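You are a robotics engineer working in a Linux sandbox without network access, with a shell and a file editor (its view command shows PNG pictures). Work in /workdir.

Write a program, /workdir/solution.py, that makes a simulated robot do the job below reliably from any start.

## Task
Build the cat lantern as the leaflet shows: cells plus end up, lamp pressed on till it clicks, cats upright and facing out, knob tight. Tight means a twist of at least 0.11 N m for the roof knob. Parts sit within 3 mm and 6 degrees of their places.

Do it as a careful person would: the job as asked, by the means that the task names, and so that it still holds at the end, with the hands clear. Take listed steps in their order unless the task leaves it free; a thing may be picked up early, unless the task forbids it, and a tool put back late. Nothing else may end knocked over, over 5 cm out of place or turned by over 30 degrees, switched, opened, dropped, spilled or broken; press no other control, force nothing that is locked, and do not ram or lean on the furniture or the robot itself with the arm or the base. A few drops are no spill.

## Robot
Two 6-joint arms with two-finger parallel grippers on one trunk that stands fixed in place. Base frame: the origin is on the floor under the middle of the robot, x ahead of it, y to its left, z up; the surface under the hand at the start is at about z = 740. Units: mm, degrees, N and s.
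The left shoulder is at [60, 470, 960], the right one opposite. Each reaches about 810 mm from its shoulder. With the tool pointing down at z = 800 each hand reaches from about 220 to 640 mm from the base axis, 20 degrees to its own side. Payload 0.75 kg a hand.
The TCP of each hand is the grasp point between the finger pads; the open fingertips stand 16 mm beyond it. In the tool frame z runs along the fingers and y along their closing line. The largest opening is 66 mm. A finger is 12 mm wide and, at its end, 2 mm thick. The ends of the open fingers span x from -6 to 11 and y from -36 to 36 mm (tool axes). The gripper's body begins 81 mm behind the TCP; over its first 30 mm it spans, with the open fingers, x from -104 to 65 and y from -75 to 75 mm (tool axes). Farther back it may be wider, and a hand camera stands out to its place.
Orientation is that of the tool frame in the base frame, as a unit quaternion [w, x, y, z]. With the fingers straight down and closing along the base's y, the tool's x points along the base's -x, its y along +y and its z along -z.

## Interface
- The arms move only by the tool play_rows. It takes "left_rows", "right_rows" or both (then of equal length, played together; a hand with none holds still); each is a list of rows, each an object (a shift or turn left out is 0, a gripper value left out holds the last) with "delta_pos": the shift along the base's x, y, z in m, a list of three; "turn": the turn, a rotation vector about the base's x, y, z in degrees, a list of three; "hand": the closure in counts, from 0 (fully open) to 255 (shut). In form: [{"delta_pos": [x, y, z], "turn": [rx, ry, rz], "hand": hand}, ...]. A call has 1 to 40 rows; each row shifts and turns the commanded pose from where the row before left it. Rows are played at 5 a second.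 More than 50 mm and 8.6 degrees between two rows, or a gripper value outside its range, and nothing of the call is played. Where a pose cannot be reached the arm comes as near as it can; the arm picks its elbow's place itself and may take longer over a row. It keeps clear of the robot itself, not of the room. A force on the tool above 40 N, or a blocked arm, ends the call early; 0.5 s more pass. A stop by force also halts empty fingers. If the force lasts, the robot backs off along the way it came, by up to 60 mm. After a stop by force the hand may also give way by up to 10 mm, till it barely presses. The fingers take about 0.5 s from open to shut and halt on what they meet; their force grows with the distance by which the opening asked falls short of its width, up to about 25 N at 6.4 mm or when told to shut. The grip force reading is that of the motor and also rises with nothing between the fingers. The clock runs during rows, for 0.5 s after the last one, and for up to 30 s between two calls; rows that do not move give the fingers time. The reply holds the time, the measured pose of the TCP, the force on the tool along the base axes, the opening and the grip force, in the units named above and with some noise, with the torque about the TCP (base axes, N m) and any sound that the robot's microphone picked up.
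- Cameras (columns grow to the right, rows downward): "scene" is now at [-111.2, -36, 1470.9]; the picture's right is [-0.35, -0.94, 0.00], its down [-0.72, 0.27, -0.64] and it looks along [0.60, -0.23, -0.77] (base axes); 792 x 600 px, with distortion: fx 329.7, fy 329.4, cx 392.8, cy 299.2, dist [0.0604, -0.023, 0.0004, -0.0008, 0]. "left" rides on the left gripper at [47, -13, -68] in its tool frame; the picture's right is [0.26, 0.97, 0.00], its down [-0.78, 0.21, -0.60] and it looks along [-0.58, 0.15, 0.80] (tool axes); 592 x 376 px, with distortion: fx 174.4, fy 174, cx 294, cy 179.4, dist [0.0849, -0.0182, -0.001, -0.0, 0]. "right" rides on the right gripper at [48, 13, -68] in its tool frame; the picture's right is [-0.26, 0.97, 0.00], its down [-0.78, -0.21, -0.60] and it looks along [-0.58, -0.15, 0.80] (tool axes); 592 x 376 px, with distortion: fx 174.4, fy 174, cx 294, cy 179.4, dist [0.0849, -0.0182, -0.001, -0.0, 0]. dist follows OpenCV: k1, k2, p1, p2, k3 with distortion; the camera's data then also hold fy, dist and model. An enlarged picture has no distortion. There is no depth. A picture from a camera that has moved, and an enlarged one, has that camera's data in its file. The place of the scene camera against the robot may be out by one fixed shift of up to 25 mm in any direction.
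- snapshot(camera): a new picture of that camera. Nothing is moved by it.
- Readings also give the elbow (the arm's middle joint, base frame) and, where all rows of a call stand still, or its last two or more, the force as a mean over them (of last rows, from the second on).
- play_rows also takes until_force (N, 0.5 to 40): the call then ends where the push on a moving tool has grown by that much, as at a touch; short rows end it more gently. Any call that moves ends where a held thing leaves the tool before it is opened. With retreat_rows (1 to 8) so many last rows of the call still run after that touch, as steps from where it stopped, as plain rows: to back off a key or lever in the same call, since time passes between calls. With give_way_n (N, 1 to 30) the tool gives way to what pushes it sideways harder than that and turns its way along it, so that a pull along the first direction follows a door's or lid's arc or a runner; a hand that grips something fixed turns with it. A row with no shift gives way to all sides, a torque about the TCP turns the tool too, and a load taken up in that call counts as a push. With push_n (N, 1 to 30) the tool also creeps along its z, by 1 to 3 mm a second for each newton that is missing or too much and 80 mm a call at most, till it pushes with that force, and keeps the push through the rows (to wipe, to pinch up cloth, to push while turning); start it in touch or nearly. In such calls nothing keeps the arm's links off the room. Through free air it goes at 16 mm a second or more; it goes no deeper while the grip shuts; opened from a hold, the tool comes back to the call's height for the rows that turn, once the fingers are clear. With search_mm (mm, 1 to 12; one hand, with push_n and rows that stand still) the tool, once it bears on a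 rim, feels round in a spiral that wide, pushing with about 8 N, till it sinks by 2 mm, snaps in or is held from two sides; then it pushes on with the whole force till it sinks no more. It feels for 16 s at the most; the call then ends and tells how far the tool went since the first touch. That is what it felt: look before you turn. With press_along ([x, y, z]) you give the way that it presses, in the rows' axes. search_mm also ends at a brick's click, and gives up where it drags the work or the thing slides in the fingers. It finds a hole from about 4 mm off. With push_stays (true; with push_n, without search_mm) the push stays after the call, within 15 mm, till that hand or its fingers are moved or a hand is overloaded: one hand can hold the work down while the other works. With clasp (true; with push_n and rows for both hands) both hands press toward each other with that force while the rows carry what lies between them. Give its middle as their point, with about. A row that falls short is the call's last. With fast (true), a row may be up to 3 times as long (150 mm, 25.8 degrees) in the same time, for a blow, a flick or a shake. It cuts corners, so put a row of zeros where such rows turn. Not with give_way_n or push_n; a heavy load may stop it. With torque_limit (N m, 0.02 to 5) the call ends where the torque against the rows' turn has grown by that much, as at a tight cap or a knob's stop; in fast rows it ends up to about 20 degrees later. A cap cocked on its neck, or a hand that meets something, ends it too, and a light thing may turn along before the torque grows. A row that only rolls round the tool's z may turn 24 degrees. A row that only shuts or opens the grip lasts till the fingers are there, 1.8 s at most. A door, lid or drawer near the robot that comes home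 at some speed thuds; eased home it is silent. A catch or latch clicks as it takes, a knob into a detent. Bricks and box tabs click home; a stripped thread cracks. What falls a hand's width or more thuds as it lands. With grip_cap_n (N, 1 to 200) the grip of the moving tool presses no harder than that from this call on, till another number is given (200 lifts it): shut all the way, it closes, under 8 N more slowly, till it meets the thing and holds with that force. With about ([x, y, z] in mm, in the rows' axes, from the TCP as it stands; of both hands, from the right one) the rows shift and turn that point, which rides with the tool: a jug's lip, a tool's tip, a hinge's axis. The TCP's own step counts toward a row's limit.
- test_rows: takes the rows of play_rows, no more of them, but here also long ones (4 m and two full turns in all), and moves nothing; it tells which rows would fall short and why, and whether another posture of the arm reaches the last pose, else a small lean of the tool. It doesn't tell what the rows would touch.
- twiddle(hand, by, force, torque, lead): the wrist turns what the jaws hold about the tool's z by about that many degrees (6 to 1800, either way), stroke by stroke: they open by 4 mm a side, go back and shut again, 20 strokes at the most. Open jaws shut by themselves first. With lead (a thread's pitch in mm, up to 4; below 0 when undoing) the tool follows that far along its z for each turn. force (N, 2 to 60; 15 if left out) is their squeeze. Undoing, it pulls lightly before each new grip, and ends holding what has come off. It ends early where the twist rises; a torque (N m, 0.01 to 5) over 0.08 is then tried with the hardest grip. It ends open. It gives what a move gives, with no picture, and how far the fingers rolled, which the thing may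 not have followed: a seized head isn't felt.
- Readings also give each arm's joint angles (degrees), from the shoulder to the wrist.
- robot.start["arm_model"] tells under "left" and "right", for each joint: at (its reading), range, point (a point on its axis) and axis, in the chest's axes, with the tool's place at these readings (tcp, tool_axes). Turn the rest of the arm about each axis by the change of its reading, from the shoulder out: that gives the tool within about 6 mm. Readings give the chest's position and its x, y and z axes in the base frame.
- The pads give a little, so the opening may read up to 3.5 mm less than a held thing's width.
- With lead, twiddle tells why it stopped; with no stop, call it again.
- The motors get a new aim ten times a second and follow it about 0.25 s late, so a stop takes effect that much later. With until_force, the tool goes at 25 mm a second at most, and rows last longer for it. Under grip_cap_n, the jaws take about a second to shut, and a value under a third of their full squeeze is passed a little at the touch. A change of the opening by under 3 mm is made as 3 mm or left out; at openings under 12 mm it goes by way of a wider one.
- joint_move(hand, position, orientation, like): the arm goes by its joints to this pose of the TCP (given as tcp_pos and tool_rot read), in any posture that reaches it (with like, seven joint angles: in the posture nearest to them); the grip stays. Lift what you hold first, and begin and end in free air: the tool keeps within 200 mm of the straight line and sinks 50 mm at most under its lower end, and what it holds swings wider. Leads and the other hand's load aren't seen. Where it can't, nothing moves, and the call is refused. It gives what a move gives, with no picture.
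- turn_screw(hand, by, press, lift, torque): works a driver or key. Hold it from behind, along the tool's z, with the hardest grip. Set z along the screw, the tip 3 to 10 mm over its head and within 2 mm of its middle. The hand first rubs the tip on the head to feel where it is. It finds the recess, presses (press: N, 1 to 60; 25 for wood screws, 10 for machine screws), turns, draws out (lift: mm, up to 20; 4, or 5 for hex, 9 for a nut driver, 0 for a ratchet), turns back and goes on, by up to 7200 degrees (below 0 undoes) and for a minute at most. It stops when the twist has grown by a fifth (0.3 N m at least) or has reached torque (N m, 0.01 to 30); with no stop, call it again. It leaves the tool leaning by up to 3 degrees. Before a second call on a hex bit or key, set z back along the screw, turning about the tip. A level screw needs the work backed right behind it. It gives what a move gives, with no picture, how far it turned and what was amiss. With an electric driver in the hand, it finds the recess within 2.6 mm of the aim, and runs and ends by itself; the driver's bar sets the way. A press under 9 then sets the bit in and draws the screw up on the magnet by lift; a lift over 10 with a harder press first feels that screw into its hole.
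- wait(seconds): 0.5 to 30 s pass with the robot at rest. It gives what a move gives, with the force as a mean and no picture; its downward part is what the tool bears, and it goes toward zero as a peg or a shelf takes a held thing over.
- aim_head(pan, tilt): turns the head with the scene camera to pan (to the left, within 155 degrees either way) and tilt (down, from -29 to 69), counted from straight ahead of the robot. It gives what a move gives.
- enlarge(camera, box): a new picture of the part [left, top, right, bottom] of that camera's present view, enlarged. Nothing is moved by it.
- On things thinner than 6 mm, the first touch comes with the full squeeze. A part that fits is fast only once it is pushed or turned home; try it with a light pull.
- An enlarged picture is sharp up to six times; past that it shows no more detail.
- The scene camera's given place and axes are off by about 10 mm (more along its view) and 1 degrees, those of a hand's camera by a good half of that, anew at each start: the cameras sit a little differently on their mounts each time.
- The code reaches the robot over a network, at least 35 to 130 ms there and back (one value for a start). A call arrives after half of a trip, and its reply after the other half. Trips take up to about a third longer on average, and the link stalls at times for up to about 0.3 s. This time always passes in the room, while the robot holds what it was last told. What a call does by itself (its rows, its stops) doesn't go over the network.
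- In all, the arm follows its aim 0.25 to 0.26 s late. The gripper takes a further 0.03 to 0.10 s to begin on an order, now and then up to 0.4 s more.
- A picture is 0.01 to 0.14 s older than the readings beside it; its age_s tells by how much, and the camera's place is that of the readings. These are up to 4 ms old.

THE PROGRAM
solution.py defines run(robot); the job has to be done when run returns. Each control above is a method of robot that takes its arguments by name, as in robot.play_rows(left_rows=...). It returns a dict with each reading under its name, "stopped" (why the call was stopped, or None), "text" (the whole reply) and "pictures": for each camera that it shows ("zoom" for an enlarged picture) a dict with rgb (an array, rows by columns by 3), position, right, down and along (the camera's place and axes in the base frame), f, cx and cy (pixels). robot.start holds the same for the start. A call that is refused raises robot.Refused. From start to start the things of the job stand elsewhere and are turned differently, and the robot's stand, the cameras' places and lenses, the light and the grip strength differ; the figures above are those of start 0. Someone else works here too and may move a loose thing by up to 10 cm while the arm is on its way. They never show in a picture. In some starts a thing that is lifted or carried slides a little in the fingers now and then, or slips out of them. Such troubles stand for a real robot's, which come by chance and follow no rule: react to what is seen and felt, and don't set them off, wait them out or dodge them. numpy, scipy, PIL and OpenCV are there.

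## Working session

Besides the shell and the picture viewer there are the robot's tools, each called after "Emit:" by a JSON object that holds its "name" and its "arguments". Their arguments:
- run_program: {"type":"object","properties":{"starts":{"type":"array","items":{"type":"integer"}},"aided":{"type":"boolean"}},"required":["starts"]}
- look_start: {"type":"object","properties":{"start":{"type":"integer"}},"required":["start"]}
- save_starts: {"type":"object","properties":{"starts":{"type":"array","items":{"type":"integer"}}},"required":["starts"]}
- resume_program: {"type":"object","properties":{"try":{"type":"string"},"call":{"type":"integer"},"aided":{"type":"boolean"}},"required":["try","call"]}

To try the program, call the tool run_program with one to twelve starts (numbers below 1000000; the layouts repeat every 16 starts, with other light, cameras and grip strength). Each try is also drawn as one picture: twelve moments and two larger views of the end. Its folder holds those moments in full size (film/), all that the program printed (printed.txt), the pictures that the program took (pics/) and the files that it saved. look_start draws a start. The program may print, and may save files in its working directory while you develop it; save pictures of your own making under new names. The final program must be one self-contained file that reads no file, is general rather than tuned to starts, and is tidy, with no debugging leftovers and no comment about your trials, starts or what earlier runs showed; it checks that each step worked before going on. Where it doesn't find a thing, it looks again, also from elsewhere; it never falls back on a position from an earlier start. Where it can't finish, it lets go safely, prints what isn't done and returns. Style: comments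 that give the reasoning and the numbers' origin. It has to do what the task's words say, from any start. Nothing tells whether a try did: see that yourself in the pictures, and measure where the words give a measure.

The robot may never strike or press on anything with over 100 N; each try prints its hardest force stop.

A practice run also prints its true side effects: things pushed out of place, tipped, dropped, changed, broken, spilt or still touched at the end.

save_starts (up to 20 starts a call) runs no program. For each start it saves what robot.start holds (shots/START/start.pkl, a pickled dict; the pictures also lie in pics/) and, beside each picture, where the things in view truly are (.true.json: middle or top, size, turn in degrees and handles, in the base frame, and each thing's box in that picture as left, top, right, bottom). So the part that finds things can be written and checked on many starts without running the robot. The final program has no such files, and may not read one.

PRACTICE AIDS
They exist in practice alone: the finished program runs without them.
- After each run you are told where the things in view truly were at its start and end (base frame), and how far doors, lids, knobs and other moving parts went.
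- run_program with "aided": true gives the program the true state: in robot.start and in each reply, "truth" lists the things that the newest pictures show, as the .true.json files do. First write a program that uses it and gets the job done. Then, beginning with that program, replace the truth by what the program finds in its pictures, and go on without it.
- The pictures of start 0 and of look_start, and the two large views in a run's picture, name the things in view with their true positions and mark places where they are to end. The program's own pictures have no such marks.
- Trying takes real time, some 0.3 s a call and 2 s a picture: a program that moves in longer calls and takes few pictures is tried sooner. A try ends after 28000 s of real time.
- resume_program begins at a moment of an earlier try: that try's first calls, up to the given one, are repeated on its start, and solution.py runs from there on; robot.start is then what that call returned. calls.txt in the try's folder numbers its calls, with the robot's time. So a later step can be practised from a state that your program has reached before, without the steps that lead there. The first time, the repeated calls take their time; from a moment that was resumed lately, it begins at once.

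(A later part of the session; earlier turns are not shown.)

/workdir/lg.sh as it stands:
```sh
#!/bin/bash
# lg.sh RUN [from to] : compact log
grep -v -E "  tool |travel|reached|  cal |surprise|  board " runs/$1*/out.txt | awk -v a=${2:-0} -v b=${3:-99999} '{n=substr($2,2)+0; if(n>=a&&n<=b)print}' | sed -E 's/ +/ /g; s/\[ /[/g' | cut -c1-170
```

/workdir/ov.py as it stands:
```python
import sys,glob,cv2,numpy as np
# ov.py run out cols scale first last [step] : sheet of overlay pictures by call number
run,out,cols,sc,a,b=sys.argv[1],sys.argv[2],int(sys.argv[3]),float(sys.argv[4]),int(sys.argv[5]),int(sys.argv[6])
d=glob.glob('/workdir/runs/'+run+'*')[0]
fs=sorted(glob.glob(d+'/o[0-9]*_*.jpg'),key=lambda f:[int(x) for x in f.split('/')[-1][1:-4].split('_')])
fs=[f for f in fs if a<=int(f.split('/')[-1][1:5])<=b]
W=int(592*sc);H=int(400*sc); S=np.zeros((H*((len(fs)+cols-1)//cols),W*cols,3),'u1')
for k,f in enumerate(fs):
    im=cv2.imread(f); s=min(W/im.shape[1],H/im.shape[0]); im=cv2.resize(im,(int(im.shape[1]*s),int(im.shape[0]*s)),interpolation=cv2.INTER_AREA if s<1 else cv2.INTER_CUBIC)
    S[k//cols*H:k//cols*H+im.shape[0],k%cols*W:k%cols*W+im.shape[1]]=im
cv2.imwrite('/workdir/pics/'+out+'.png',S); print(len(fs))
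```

```bash
cd /workdir && ls runs/019_start51/pics 2>/dev/null | wc -l; grep -v -E "  tool |  cal |  board |surprise" runs/019_start51/out.txt | awk '{n=substr($2,2)+0; if(n>=300&&n<=480)print}' | sed -E 's/ +/ /g; s/\[ /[/g' | cut -c1-140
```

```text
928
 452.7 #302 measure post [(0.5, 121), (0.64, 443)] [0.4 0.35 -0.6 -0. 0.1 0.02]
 452.7 #302 SEATED post [0.4 0.35 -0.6 -0. 0.1 0.02]
 452.7 #302 mem 272
 452.7 #302 CHOSE post [47.2 172.1 46.45] left tilt 15.00 [0. 0. 50.]
 456.7 #303 travel left 2 [-37.34 32.05 84.29 -0.45 49.34 -8.67] 
 459.6 #307 measure post [(0.08, 168), (0.22, 588)] [-1.55 -2.63 0.47 0.78 0.11 -4.18]
 459.6 #310 measure post [(0.52, 201), (0.69, 540)] [1.72 -1.22 2.08 0.89 -11.59 -0.33]
 463.4 #314 measure post [(0.26, 131), (0.15, 566)] [2.98 1.27 0.55 -1.84 -0.29 -0.57]
 465.8 #318 measure post [(0.24, 176), (0.14, 507)] [-1.46 -1.5 -1.56 -0.72 0.41 -0.54]
 471.0 #320 reached [0. 0. 0.] [17.56 1.93 7.36 0.1 2.29 0.01] [1.7 -2.2 -0.6]
 473.2 #321 reached [-4. -0.97 -3.68] [12.23 1.59 2.96 -0.17 2.13 -0.46] [4.6 -3.2 -0.9]
 475.2 #322 reached [-4. -1.76 -4. ] [12.48 -0.36 2.63 -0.07 2.15 -0.17] [3.8 -2. -1. ]
 477.2 #323 reached [-4. -1.58 -4. ] [13.55 -0.05 3.27 -0.05 2.19 -0.36] [2.6 -1. -2.1]
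 479.2 #324 reached [-4. -1.56 -4. ] [12.26 -0.23 2.26 0.03 2.03 -0.06] [6.1 -2.9 0.5]
 481.2 #325 reached [-4. -1.44 -4. ] [14. 0.03 2.47 0.03 2.37 -0.38] [1.8 -1. -0.8]
 483.2 #326 TROUBLE the fingers did not get hold of the post
 483.2 #326 CHOSE post [102.2 172.1 46.45] left tilt 15.00 [0. 0. 74.]
 485.9 #327 travel left 2 [-36.84 41.13 62.96 6.96 64.63 -40.24] 
 489.0 #331 measure post [(0.54, 112), (0.74, 457)] [0.15 -0.76 0.07 -0.48 -0.11 -0.14]
 491.6 #335 measure post [(0.59, 146), (0.76, 523)] [0.37 -0.99 0.56 -0.45 -0.3 0.33]
 496.1 #337 reached [0. 0. 0.] [1.25 0.27 0.75 -0.37 0.55 -0.11] [-8.6 6.2 -1.5]
 497.6 #338 reached [-0.63 -0.13 -0.37] [0.07 -0.36 0.3 -0.22 0.26 0.12] [-6.5 4.5 -2.3]
 498.6 #339 gripped post 15.60 [0.04 -0.25 -0.2 -0.29 0.32 0.11] [-9.3 6.5 -1.2]
 500.7 #340 bring left 0.31 0 inf inf
 500.7 #340 travel left 1 [-47.32 42.2 61.76 -6.9 62.13 14.35] 
 504.0 #344 measure post [(0.67, 147), (0.72, 473)] [-0.85 1.27 -1.01 1.24 0.57 0.04]
 506.6 #345 down 17 0 [-0.13 -0.05 -0.1 ] [9. -10.6 0.3]
 506.6 #349 measure post [(0.65, 145), (0.72, 484), (0.93, 240)] [-0.05 0.11 0.15 0.16 0.08 -0.3 ]
 506.6 #349 line [-0.29 -0.01 0. 0.08 0.13 0.12] 16.95
 510.2 #350 down 8.40 0 [0.03 0.26 -0.77] [8.3 -8.3 -0.4]
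 510.2 #354 measure post [(0.47, 132), (0.69, 477), (0.91, 254)] [0.05 0.09 0.05 0.09 -0.04 -0.04]
 510.2 #354 line [-0.17 0.25 0. 0.04 -0.13 0.14] 7.66
 513.1 #355 down 0.00 0 [-0.22 0.34 -0.07] [2.1 -3.5 -0.5]
 514.5 #356 down -1 2 [-0.16 -0.02 0.89] [1.1 -1. -1.2]
 517.9 #362 measure post [(0.48, 200), (0.78, 472)] [0.19 -0.38 -0.85 -0.34 -0.14 0.88]
 517.9 #362 SEATED post [0.19 -0.38 -0.85 -0.34 -0.14 0.88]
 517.9 #362 mem 272
 517.9 #362 CHOSE post [-7.8 122.1 46.45] right tilt 30.00 [-0. -0. 74.]
 517.9 #362 travel left 1 [5.7 -29.96 116.7 -1. 83.31 5.73] 
 526.7 #364 travel right 1 [56.21 47.67 56.27 1. 46.52 -6.9 ] 
 532.4 #368 measure post [(0.85, 139), (0.85, 468)] [-0.38 0.18 0.54 0.17 0.32 -0.24]
 537.2 #370 reached [0. 0. 0.] [0.48 -0.41 0.05 0.16 -0.01 0.09] [-7.2 -10.9 -2.5]
 538.2 #371 gripped post 15.60 [0.22 0.14 -0.15 -0.01 -0.04 0.24] [-2.1 -3.4 0.1]
 540.2 #372 bring right 1.33 0 inf inf
 540.2 #372 travel right 3 [52.38 41.63 67.79 -30.59 54.95 64.11] 
 545.0 #376 measure post [(0.39, 49), (0.8, 501)] [0.02 0.35 -0.53 -0.17 -0.77 0.85]
 547.5 #377 down 17 0 [-0.6 -0.71 -0.07] [-5.4 -7.6 -2.9]
 547.5 #381 measure post [(0.12, 26), (0.75, 503), (0.79, 237)] [0.02 -0.11 0.02 -0. 0.08 0.04]
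 547.5 #381 line [1.18 0.31 0. 0.1 -0.06 0.25] 16.90
 550.9 #382 down 8.40 0 [1.07 0.68 2.01] [1.7 1.4 -0.8]
 552.5 #383 down 7.40 2 [0.49 -0.6 0.61] [-0.4 -2. -1.9]
 553.9 #384 down 6.40 3 [0.17 -0.79 0.59] [-4.9 -6.2 -1.5]
 553.9 #388 measure post [(0.11, 19), (0.73, 460), (0.81, 218)] [-0.37 -0.22 0.03 -0.09 0.41 -0.3 ]
 553.9 #388 line [-0.59 0.4 0. -0.22 0.28 -0.14] 7.14
 556.7 #389 down 0.00 0 [0.65 -0.2 0.85] [3.1 3.4 -2. ]
 558.1 #390 down -1 2 [0.46 -0.15 1.56] [3.5 3.3 -1.3]
 561.5 #396 measure post [(0.27, 77), (0.87, 447)] [-0.26 0.36 -1.18 -0.28 -0.29 0.19]
 561.5 #396 SEATED post [-0.26 0.36 -1.18 -0.28 -0.29 0.19]
 561.5 #396 mem 272
 561.5 #396 CHOSE post [-7.8 172.1 46.45] left tilt 7.00 [0. 0. 50.]
 561.5 #396 travel right 1 [-5.7 -29.96 116.7 1. 83.31 -5.73] 
 569.8 #398 travel left 1 [-40.07 29.82 86.93 -3.77 56.77 5.67] 
 574.1 #402 measure post [(0.72, 120), (0.4, 504)] [-0.34 0.89 -1.05 0.17 0.22 5.29]
 576.5 #406 measure post [(0.68, 138), (0.43, 525)] [-0.1 -0.86 0.53 -0.31 -0.01 -0.98]
 581.4 #408 reached [0. 0. 0.] [-0.2 -0.35 0.6 -0.09 0.27 0.23] [2.9 -2.6 -1.3]
 582.4 #409 gripped post 15.60 [0.03 -0.17 0.48 -0.13 0.38 0.24] [-4.7 5.1 -1.3]
 584.5 #410 bring left 0.27 0 inf inf
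 584.5 #410 travel left 3 [-54.04 48.31 54.01 -2.23 71.34 -8.97] 
 587.9 #414 measure post [(0.43, 129), (0.53, 567)] [0.08 -0.73 0.17 -1.8 1.34 1.39]
 590.5 #415 down 17 0 [-0.27 0.6 -1.22] [-3.8 5.7 -3. ]
 590.5 #419 measure post [(0.33, 102), (0.6, 543), (0.71, 281)] [2.14 3.67 -0.36 1.94 -1.15 -0.02]
 590.5 #419 line [1.62 3.63 0. 1.76 -0.74 -0.05] 15.57
 593.0 #420 down 17 0 [-0.61 -0.35 -0.01] [-7.3 9.8 -2.2]
 593.0 #424 measure post [(0.36, 114), (0.59, 569), (0.66, 311)] [-0.34 -0.72 -0.04 -0.69 0.35 -0.32]
 593.0 #424 line [0.16 -1.43 0. -0.95 0.46 -0.21] 16.84
 596.5 #425 down 8.40 0 [0.91 -0.21 2.84] [-1.5 0.1 0.2]
 598.4 #426 down 7.40 2 [0.81 -0.18 4.33] [1.8 -2.6 -1.1]
 600.2 #427 down 6.40 3 [1.37 -1.55 4.94] [-1.8 3.3 1.2]
 602.4 #428 down 5.40 4 [0.8 -0.92 6.83] [-9.9 16.2 0.8]
 602.4 #428 BLOCKED post
 604.1 #430 down 17 0 [-0.64 0.44 -0.91] [-2.9 2.9 -2.6]
 604.1 #434 measure post [(0.37, 110), (0.61, 565), (0.7, 309)] [0.05 0.27 0.05 0.2 -0.02 0.19]
 604.1 #434 line [-0.89 -0.49 0. 0.08 0.32 0.23] 15.79
 607.3 #435 down 8.40 0 [0.36 -0.62 2.69] [-4.5 6.6 -0.7]
 608.9 #436 down 7.40 2 [0.65 -0.95 3.69] [4.5 -4.8 -0.1]
 610.7 #437 down 6.40 3 [0.91 -1.26 4.69] [-2.9 4.5 0.1]
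 612.5 #438 down 5.40 4 [1.07 -1.77 5.6 ] [-3. 3.7 2.3]
 612.5 #438 BLOCKED post
 614.6 #440 down 17 0 [-0.35 0.11 0.13] [2.9 -4.3 -0.8]
 614.6 #444 measure post [(0.32, 112), (0.61, 571), (0.62, 305)] [-0.19 -0.1 0.16 0.04 0.13 -0.14]
 614.6 #444 line [-0.18 -0.72 0. 0.05 0.16 -0.09] 17.43
 618.1 #445 down 8.40 0 [0.97 -2.32 2.53] [11.7 -15.9 1.6]
 619.9 #446 down 7.40 2 [0.27 -1.01 3.56] [2.5 -4.6 1.1]
 621.8 #447 down 6.40 3 [0.1 0.39 4.76] [-4.6 7. 1.3]
 623.5 #448 down 5.40 4 [1.24 -0.89 5.26] [-3.8 5.7 1.1]
 623.5 #448 BLOCKED post
 625.6 #450 down 17 0 [0.65 -0.26 0.17] [2.1 -4.1 -1.1]
 625.6 #454 measure post [(0.34, 117), (0.58, 577), (0.61, 326)] [-2.79 -3.16 0.4 -3.62 3.3 0.09]
 625.6 #454 line [-2.08 -2.22 0. -3.53 3.31 0.36] 18.14
 628.3 #455 down 17 0 [-1.27 -0.04 -0.12] [-1. 1.1 -1.8]
 628.3 #459 measure post [(0.37, 95), (0.62, 560), (0.62, 308)] [-0.01 0.02 0.13 0.14 -0.07 0.09]
 628.3 #459 line [0.1 -0.99 0. 0.14 -0.05 0.18] 16.84
 631.9 #460 down 8.40 0 [-0.23 -0.95 3.37] [-0.9 2.1 -1.1]
 633.8 #461 down 7.40 2 [0.31 -0.66 4.38] [4.2 -5.4 1.3]
 635.6 #462 down 6.40 3 [0.7 -0.51 4.77] [2.8 -2.5 2. ]
 637.8 #463 down 5.40 4 [1.18 -0.7 5.6 ] [6.7 -9.7 3.1]
 637.8 #463 BLOCKED post
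 639.9 #465 down 17 0 [-0.12 -0.1 0.49] [-0.7 1.8 -1.2]
 639.9 #469 measure post [(0.28, 99), (0.63, 568), (0.62, 304)] [-0.91 -0.75 0.18 -0.88 1.08 0.1 ]
 639.9 #469 line [-0.71 -0.98 0. -1. 1.05 0.05] 17.62
 643.4 #470 down 8.40 0 [0.5 0.01 3. ] [7.4 -9.3 2.4]
 645.2 #471 down 7.40 2 [0.88 -0.33 3.92] [3.2 -5.4 0.7]
 647.0 #472 down 6.40 3 [1.05 -0.63 4.93] [2.9 -4.1 3.5]
 649.2 #473 down 5.40 4 [1.07 -0.78 5.93] [2.4 -3.5 2.6]
 649.2 #473 BLOCKED post
 651.5 #475 down 26.00 0 [-1.57 -0. 0.2 ] [-5.4 7.7 -2.3]
 651.5 #475 TROUBLE the post does not go into its seat
 651.5 #475 bring left 4.24 0 inf inf
 651.5 #475 travel left 1 [-54.63 41.97 67.23 -0.62 57.57 -8.88] 
 653.7 #479 measure post [(0.33, 101), (0.51, 501)] [-0.97 -1.21 -0.1 -1.19 1.03 0.3 ]
 656.4 #480 down 17 0 [0.82 -1.24 1.07] [3.7 -5.7 -0.1]
```

View /workdir/runs/019_start51/film.png

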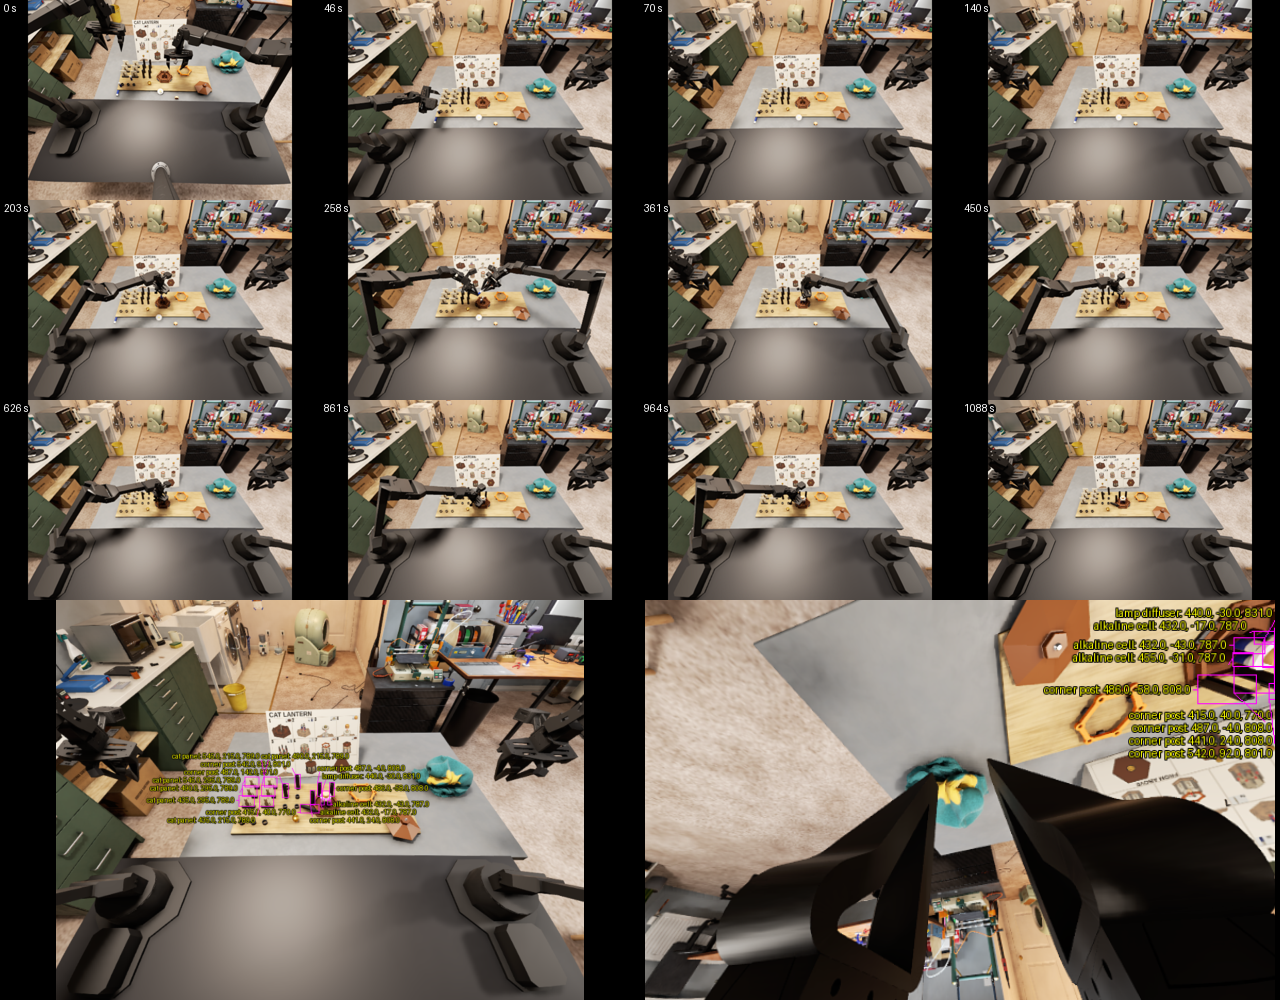

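```bash
cd /workdir && python ov.py 019_start51 a 4 0.8 307 318; python ov.py 019_start51 b 4 0.8 402 424; ./lg.sh 019_start51 0 300 | grep -v -E "down|line|measure|mem" | cut -c1-130
```

```text
8
12
 8.9 #4 leaflet [np.float64(0.9734513274336283), np.float64(0.9734513274336283), np.float64(0.9646017699115044)] [193.49 35.93 -12
 14.2 #6 cal right 0.66 [-4.4 -2.8 1.52 -1.25 -0.34 2.71]
 18.7 #8 cal right 0.71 [5.72 5.88 2.73 0.02 -0.15 0.09]
 22.8 #10 cal right 0.65 [-0.12 1.03 -0.7 -0.27 -0.71 0.2 ]
 28.0 #12 cal right 0.60 [-0.04 -0.15 -0.39 -0.16 -0.08 -0.12]
 31.9 #14 cal right 0.70 [-0.18 0.49 -0.19 0.04 -0.15 -0.02]
 41.6 #17 cal left 0.76 [-1.04 2.43 8.19 -1.83 -1.07 1.83]
 46.3 #19 cal left 0.69 [3.33 -2.28 0.39 0.93 -0.56 -0.11]
 52.6 #21 cal left 0.68 [-3.54 2.3 1.31 -0.02 -0.01 0.09]
 59.1 #23 cal left 0.70 [-1. 0.19 0.06 -0.01 0.09 -0.11]
 65.0 #25 cal left 0.77 [0.23 0.14 -0.16 -0.13 0.11 -0.07]
 109.2 #52 found lamp 0.77 [-146.4 33.49 7.45] 29.35
 109.2 #52 found roof 0.72 [-106.94 -301.25 30.15] 0.26
 109.2 #52 found cell 0.66 [-104.89 343.79 25.11] 0.21
 109.2 #52 found cell 0.64 [-36.7 269.95 24.97] 0.08
 109.2 #52 found knob 0.57 [-70.2 122.77 12.66] 57.01
 109.2 #52 found diffuser 0.55 [-194.2 -90.53 -0.05] 87.82
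 109.2 #52 found cell 0.55 [-162.45 362.15 -6.47] 90.08
 109.2 #52 CHOSE cell [-104.89 343.79 25.11] left tilt 30.00 [0. -0. 41.]
 150.1 #60 gripped cell 12.70 [0.69 -0.89 -0.26 0.08 0.31 0.01] [-0.1 -1.4 0.1]
 152.2 #61 bring left 2.28 0 5.59 inf
 175.7 #84 SEATED cell [0.06 -0.06 2.73 0.35 -0.5 0.06]
 175.7 #84 CHOSE cell [-36.7 269.95 24.97] left tilt 15.00 [-0. 0. 41.]
 196.9 #97 gripped cell 12.70 [-0.08 -1.06 0.15 0.17 -0.15 -0.01] [4.6 -3.5 -0.3]
 198.9 #98 bring left 1.25 0 5.52 inf
 222.4 #122 SEATED cell [-0.18 -0.11 0.45 -0.15 -0.45 0.06]
 222.4 #122 CHOSE cell [-162.45 362.15 -6.47] left tilt 90.00 [0. 0. 10.]
 241.7 #130 gripped cell 12.70 [1.12 0.16 -0.02 0.08 0.17 -0.16] [2.6 -1. -0.1]
 243.9 #131 bring left inf 0 inf 6.55
 264.1 #145 gripped cell 12.70 [-0.3 0.54 -0.87 -0.02 0.03 -0. ] [-2. -1.5 -0.1]
 273.1 #151 bring right 0.14 0 3.75 inf
 290.2 #164 BLOCKED cell
 305.4 #184 SEATED cell [0.39 -0.48 0.51 -0.38 -0.23 -0.2 ]
 305.4 #184 CHOSE lamp [-146.4 33.49 7.45] right tilt 15.00 [-0. 0. 15.94]
 317.7 #192 gripped lamp 18.50 [0.78 -0.73 -0.69 0.06 -0.07 -0.21] [-2.6 -7.6 0.8]
 319.8 #193 bring right 0.70 0 4.33 inf
 338.1 #215 SEATED lamp [-0.18 -0.16 2.93 0.25 0. -0.16]
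 338.1 #215 UPON right 4.23 7.00
 350.1 #223 press 16 [0.41 -0.16 -0.85] [-2.7 -2.4 -0.5] []
 352.1 #224 press 20 [0.29 0.4 -2.14] [-12.7 -13.4 -0.8] []
 354.1 #225 press 24 [-0.75 0.09 0.26] [-1.6 -1.9 2. ] []
 356.1 #226 press 28 [-0.68 -0.27 -0.26] [-1.4 -0.6 1.6] []
 358.6 #227 press 32 [0.68 1.45 -4.65] [-7.6 -8.8 1. ] []
 360.8 #228 press 36 [-0.62 0.44 0.24] [-1.2 -2.3 1.2] ['snap']
 363.4 #233 SEATED lamp [-0.24 0.15 1.5 -0.44 -0.6 0.04]
 363.4 #233 CHOSE diffuser [-194.2 -90.53 -0.05] right tilt 75.00 [0. 0. 9.]
 375.6 #241 gripped diffuser 25.50 [-0.45 0.53 0.43 0.03 0.05 -0.25] [0.9 1.6 -0.6]
 377.7 #242 bring right 9.16 0 inf 15.50
 403.9 #267 SEATED diffuser [-0.42 0.34 0.19 -0.2 0.37 0.18]
 403.9 #267 CHOSE post [47.2 122.1 46.45] left tilt 30.00 [0. 0. 74.]
 431.1 #277 gripped post 15.60 [-0.24 -0.47 0.05 -0.01 -0.17 -0.22] [2.4 -1.9 0.5]
 433.1 #278 bring left 1.03 0 inf inf
```

View /workdir/pics/a.png

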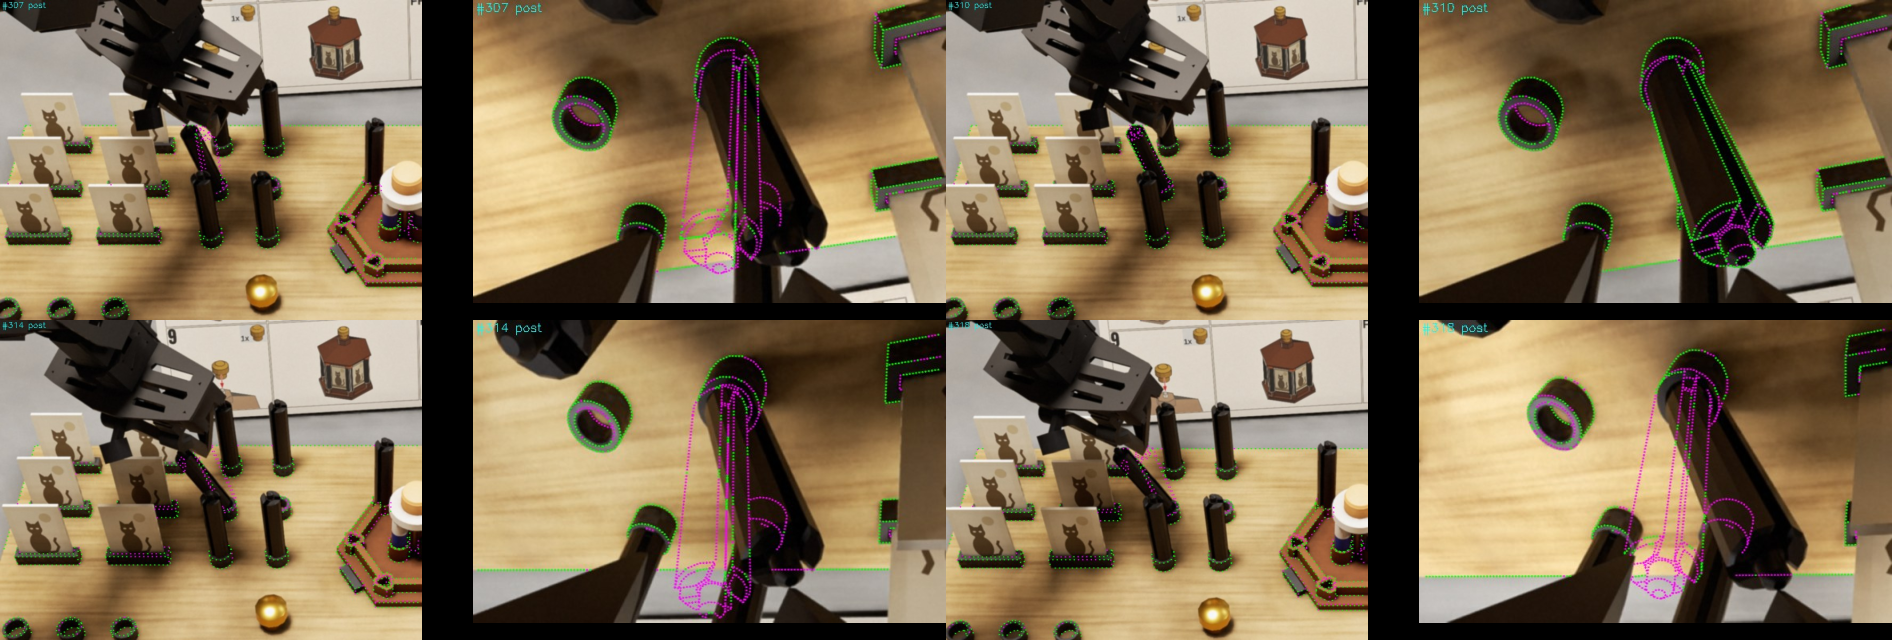

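View /workdir/pics/b.png

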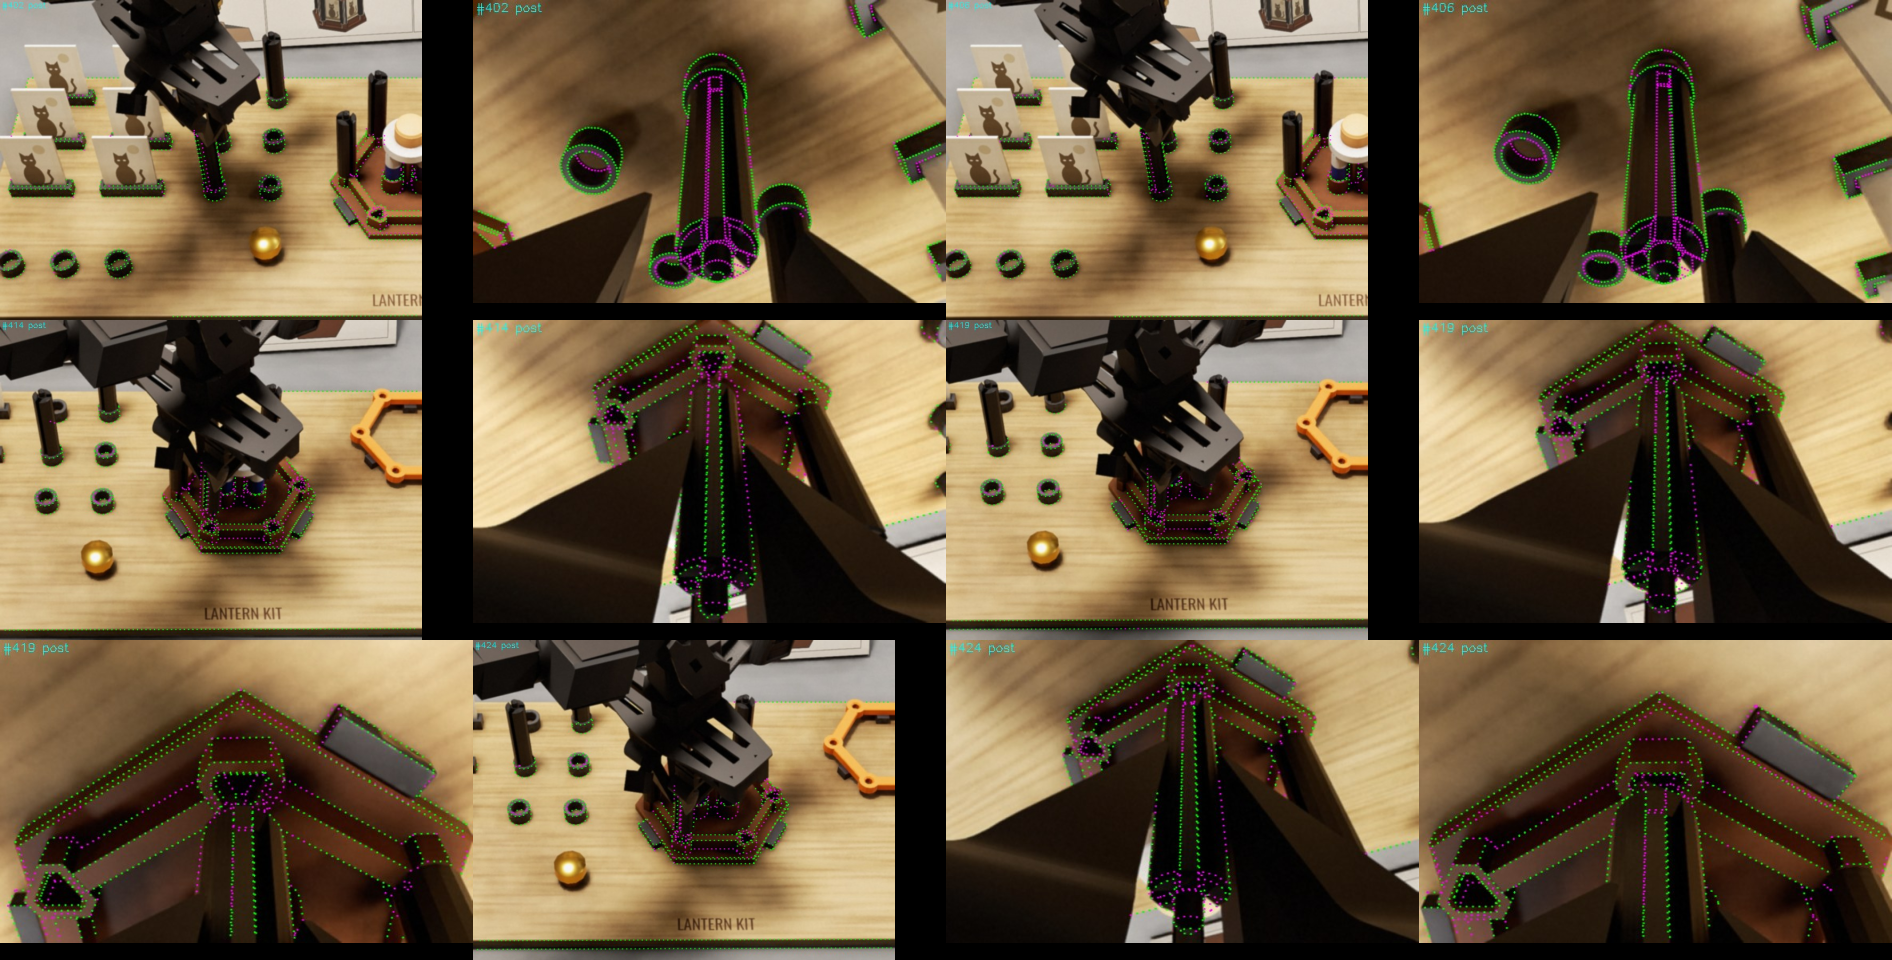

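```bash
cd /workdir && awk '{n=substr($2,2)+0; if(n>=296&&n<=327)print}' runs/019_start51/out.txt | sed -E 's/ +/ /g; s/\[ /[/g' | cut -c1-140; cat rep.py; python rep.py 019_start51 303 311 315 319 320 | cut -c1-400 | head -80
```

```text
 449.1 #296 down -1 2 [0.63 -0.74 0.82] [2.6 -1.8 -1.5]
 452.7 #299 board 0.77 [-0.37 0.05 -0. -0. 0. 0.03]
 452.7 #300 tool left 0.65 429 [0.51 -0.17 0.02 0.03 -0.12 -0.04]
 452.7 #302 measure post [(0.5, 121), (0.64, 443)] [0.4 0.35 -0.6 -0. 0.1 0.02]
 452.7 #302 SEATED post [0.4 0.35 -0.6 -0. 0.1 0.02]
 452.7 #302 mem 272
 452.7 #302 CHOSE post [47.2 172.1 46.45] left tilt 15.00 [0. 0. 50.]
 456.7 #303 travel left 2 [-37.34 32.05 84.29 -0.45 49.34 -8.67] 
 459.6 #304 surprise left 72.59 [0.07 0.56 0.59 -0.27 0.08 -0.08] [1 1 1 1 1 1]
 459.6 #305 tool left 0.67 622 [-0.26 -0.24 -0.15 -0.06 0.05 -0.13]
 459.6 #307 measure post [(0.08, 168), (0.22, 588)] [-1.55 -2.63 0.47 0.78 0.11 -4.18]
 459.6 #308 tool left 0.66 624 [0.05 0.12 0.03 0.02 0.01 -0.07]
 459.6 #310 measure post [(0.52, 201), (0.69, 540)] [1.72 -1.22 2.08 0.89 -11.59 -0.33]
 463.4 #311 surprise left 70.13 [0.09 0.94 0.07 0.3 0.61 -0.53] [1 1 1 1 1 1]
 463.4 #312 tool left 0.67 565 [-0.01 0.41 0.16 0.06 -0.03 -0.17]
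 463.4 #314 measure post [(0.26, 131), (0.15, 566)] [2.98 1.27 0.55 -1.84 -0.29 -0.57]
 465.8 #315 surprise left 81.29 [-0.95 0.39 0.4 -0.22 0.13 0.04] [1 1 1 1 1 1]
 465.8 #316 tool left 0.64 532 [0.17 -0.06 -0.23 -0. 0.06 -0.12]
 465.8 #318 measure post [(0.24, 176), (0.14, 507)] [-1.46 -1.5 -1.56 -0.72 0.41 -0.54]
 469.0 #319 surprise left 112.07 [0.84 -1.65 0.18 -0.01 0.31] [1 1 0 1 1 1]
 471.0 #320 reached [0. 0. 0.] [17.56 1.93 7.36 0.1 2.29 0.01] [1.7 -2.2 -0.6]
 473.2 #321 reached [-4. -0.97 -3.68] [12.23 1.59 2.96 -0.17 2.13 -0.46] [4.6 -3.2 -0.9]
 475.2 #322 reached [-4. -1.76 -4. ] [12.48 -0.36 2.63 -0.07 2.15 -0.17] [3.8 -2. -1. ]
 477.2 #323 reached [-4. -1.58 -4. ] [13.55 -0.05 3.27 -0.05 2.19 -0.36] [2.6 -1. -2.1]
 479.2 #324 reached [-4. -1.56 -4. ] [12.26 -0.23 2.26 0.03 2.03 -0.06] [6.1 -2.9 0.5]
 481.2 #325 reached [-4. -1.44 -4. ] [14. 0.03 2.47 0.03 2.37 -0.38] [1.8 -1. -0.8]
 483.2 #326 TROUBLE the fingers did not get hold of the post
 483.2 #326 CHOSE post [102.2 172.1 46.45] left tilt 15.00 [0. 0. 74.]
 485.9 #327 travel left 2 [-36.84 41.13 62.96 6.96 64.63 -40.24] 
import pickle,sys,glob
L=pickle.load(open(glob.glob('/workdir/runs/'+sys.argv[1]+'*/log.pkl')[0],'rb'))
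for n in map(int,sys.argv[2:]):
    name,k,r=L[n]; print('#',n,name,{a:(b if not a.endswith('rows') else len(b)) for a,b in k.items()})
    print('  '+'\n  '.join(x for x in r['text'].split('\n') if not x.startswith(('left_','chest','head','right_elbow')) ))
# 303 play_rows {'left_rows': 1}
  t: 456.7
  right_tcp_pos: [295.3, -490.1, 1070.9]
  right_tool_rot: [0.091, 0.001, 0.996, 0.0]
  right_ft_force: [0.9, -0.8, 1.0]
  right_mean force: [0.24, 0.63, 0.01]
  right_torque: [-0.03, 0.03, -0.01]
  right_gripper_width: 39.5
  right_finger_force: 0.1
  right_joint angles: [-5.8, -30.1, 0.0, 116.7, 1.1, 83.2, -5.8]
  left joints allow a turn about the tool's z of: [180.0, -170.0]
# 311 play_rows {'left_rows': 7}
  t: 463.4
  right_tcp_pos: [295.3, -490.1, 1070.9]
  right_tool_rot: [0.091, 0.001, 0.996, 0.0]
  right_ft_force: [0.8, 1.3, 0.3]
  right_torque: [-0.02, -0.01, -0.02]
  right_gripper_width: 39.5
  right_finger_force: 0.0
  right_joint angles: [-5.8, -30.1, 0.0, 116.7, 1.1, 83.2, -5.8]
  left joints allow a turn about the tool's z of: [160.0, -180.0]
# 315 play_rows {'left_rows': 5}
  t: 465.8
  right_tcp_pos: [295.3, -490.1, 1070.9]
  right_tool_rot: [0.091, 0.001, 0.996, 0.0]
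  right_ft_force: [-0.3, 1.0, 0.7]
  right_torque: [-0.01, 0.02, -0.02]
  right_gripper_width: 39.5
  right_finger_force: 0.0
  right_joint angles: [-5.8, -30.2, 0.0, 116.7, 1.1, 83.2, -5.8]
  left joints allow a turn about the tool's z of: [160.0, -180.0]
# 319 play_rows {'left_rows': 9}
  t: 469.0
  right_tcp_pos: [295.3, -490.1, 1070.9]
  right_tool_rot: [0.091, 0.001, 0.996, 0.0]
  right_ft_force: [0.4, -0.1, -0.6]
  right_torque: [-0.03, 0.0, 0.02]
  right_gripper_width: 39.5
  right_finger_force: 0.1
  right_joint angles: [-5.8, -30.2, 0.0, 116.7, 1.1, 83.2, -5.8]
  left joints allow a turn about the tool's z of: [160.0, -180.0]
# 320 play_rows {'left_rows': 7}
  t: 471.0
  right_tcp_pos: [295.3, -490.1, 1070.9]
  right_tool_rot: [0.091, 0.001, 0.996, 0.0]
  right_ft_force: [0.7, -0.1, 0.5]
  right_torque: [-0.03, 0.01, -0.01]
  right_gripper_width: 39.5
  right_finger_force: 0.1
  right_joint angles: [-5.8, -30.2, 0.0, 116.7, 1.1, 83.2, -5.8]
  left joints allow a turn about the tool's z of: [160.0, -180.0]
```

```bash
cd /workdir && ls && wc -l src/*
```

```text
build.py
dev
keep
lg.sh
mont.py
old
ov.py
pics
rep.py
runs
shots
show_truth.py
solution.py
src
start0
   160 src/10_geometry.py
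    66 src/20_shapes.py
    25 src/25_gripper.py
   272 src/30_vision.py
    64 src/35_plan_view.py
    63 src/40_arm.py
   217 src/45_hand.py
    63 src/50_room.py
    81 src/52_parts.py
   186 src/55_finding.py
   319 src/60_bench.py
   240 src/65_planning.py
   422 src/70_building.py
  2178 total
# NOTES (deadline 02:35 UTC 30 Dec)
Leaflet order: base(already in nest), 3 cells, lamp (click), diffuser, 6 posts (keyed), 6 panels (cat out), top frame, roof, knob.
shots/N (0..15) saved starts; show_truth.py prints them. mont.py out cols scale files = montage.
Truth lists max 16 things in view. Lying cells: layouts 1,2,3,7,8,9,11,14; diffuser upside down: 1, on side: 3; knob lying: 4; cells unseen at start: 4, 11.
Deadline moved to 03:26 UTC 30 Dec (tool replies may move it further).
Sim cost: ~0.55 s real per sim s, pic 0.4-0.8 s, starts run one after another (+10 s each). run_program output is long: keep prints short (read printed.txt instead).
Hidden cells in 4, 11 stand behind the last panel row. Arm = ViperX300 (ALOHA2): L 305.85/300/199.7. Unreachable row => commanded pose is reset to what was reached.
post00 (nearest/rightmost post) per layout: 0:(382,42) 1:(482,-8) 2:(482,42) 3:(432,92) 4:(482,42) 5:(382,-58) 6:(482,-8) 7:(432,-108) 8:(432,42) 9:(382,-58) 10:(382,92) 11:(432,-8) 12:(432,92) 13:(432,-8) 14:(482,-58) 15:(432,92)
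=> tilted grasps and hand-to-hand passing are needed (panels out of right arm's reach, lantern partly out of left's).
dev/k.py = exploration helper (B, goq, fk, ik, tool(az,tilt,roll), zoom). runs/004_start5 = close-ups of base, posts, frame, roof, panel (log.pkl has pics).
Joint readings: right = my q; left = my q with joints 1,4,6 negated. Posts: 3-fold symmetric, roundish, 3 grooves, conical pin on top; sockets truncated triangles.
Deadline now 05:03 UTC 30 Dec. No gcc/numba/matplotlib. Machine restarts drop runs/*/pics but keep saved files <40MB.
Plan: src/*.py concatenated by build.py into solution.py. World frame = lantern base centre on board top. Model-based edge fitting (meshes), online arm calibration.
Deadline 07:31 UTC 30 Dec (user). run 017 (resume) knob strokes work
run 018 (32..46 subset): 32,39,40,42 BUILT; 36 knob blocked; 7 of 12 'simulator could not run' (died in search step; memory?). 5 parallel = 87 min. used starts 32-37,39,40,42,43,45,46
Knob/roof shapes refitted (dev/collect.py RUN CALL -> keep/m_RUN.pkl; dev/k2.py bundle); thread captures knob from ~2 mm off and drags the roof. Memory cut (int16 views/rooms). Feedback 'ahead' in take/lower. Harness aborts at 8400 s real.
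run 019 (49-54,57,59-63; 12 parallel = 90 min, memory ok): 10 built; 51 post lost, 52 third cell (behind panels) not found; 49 one force stop 40 N. used starts also 49-54,57,59-63
```

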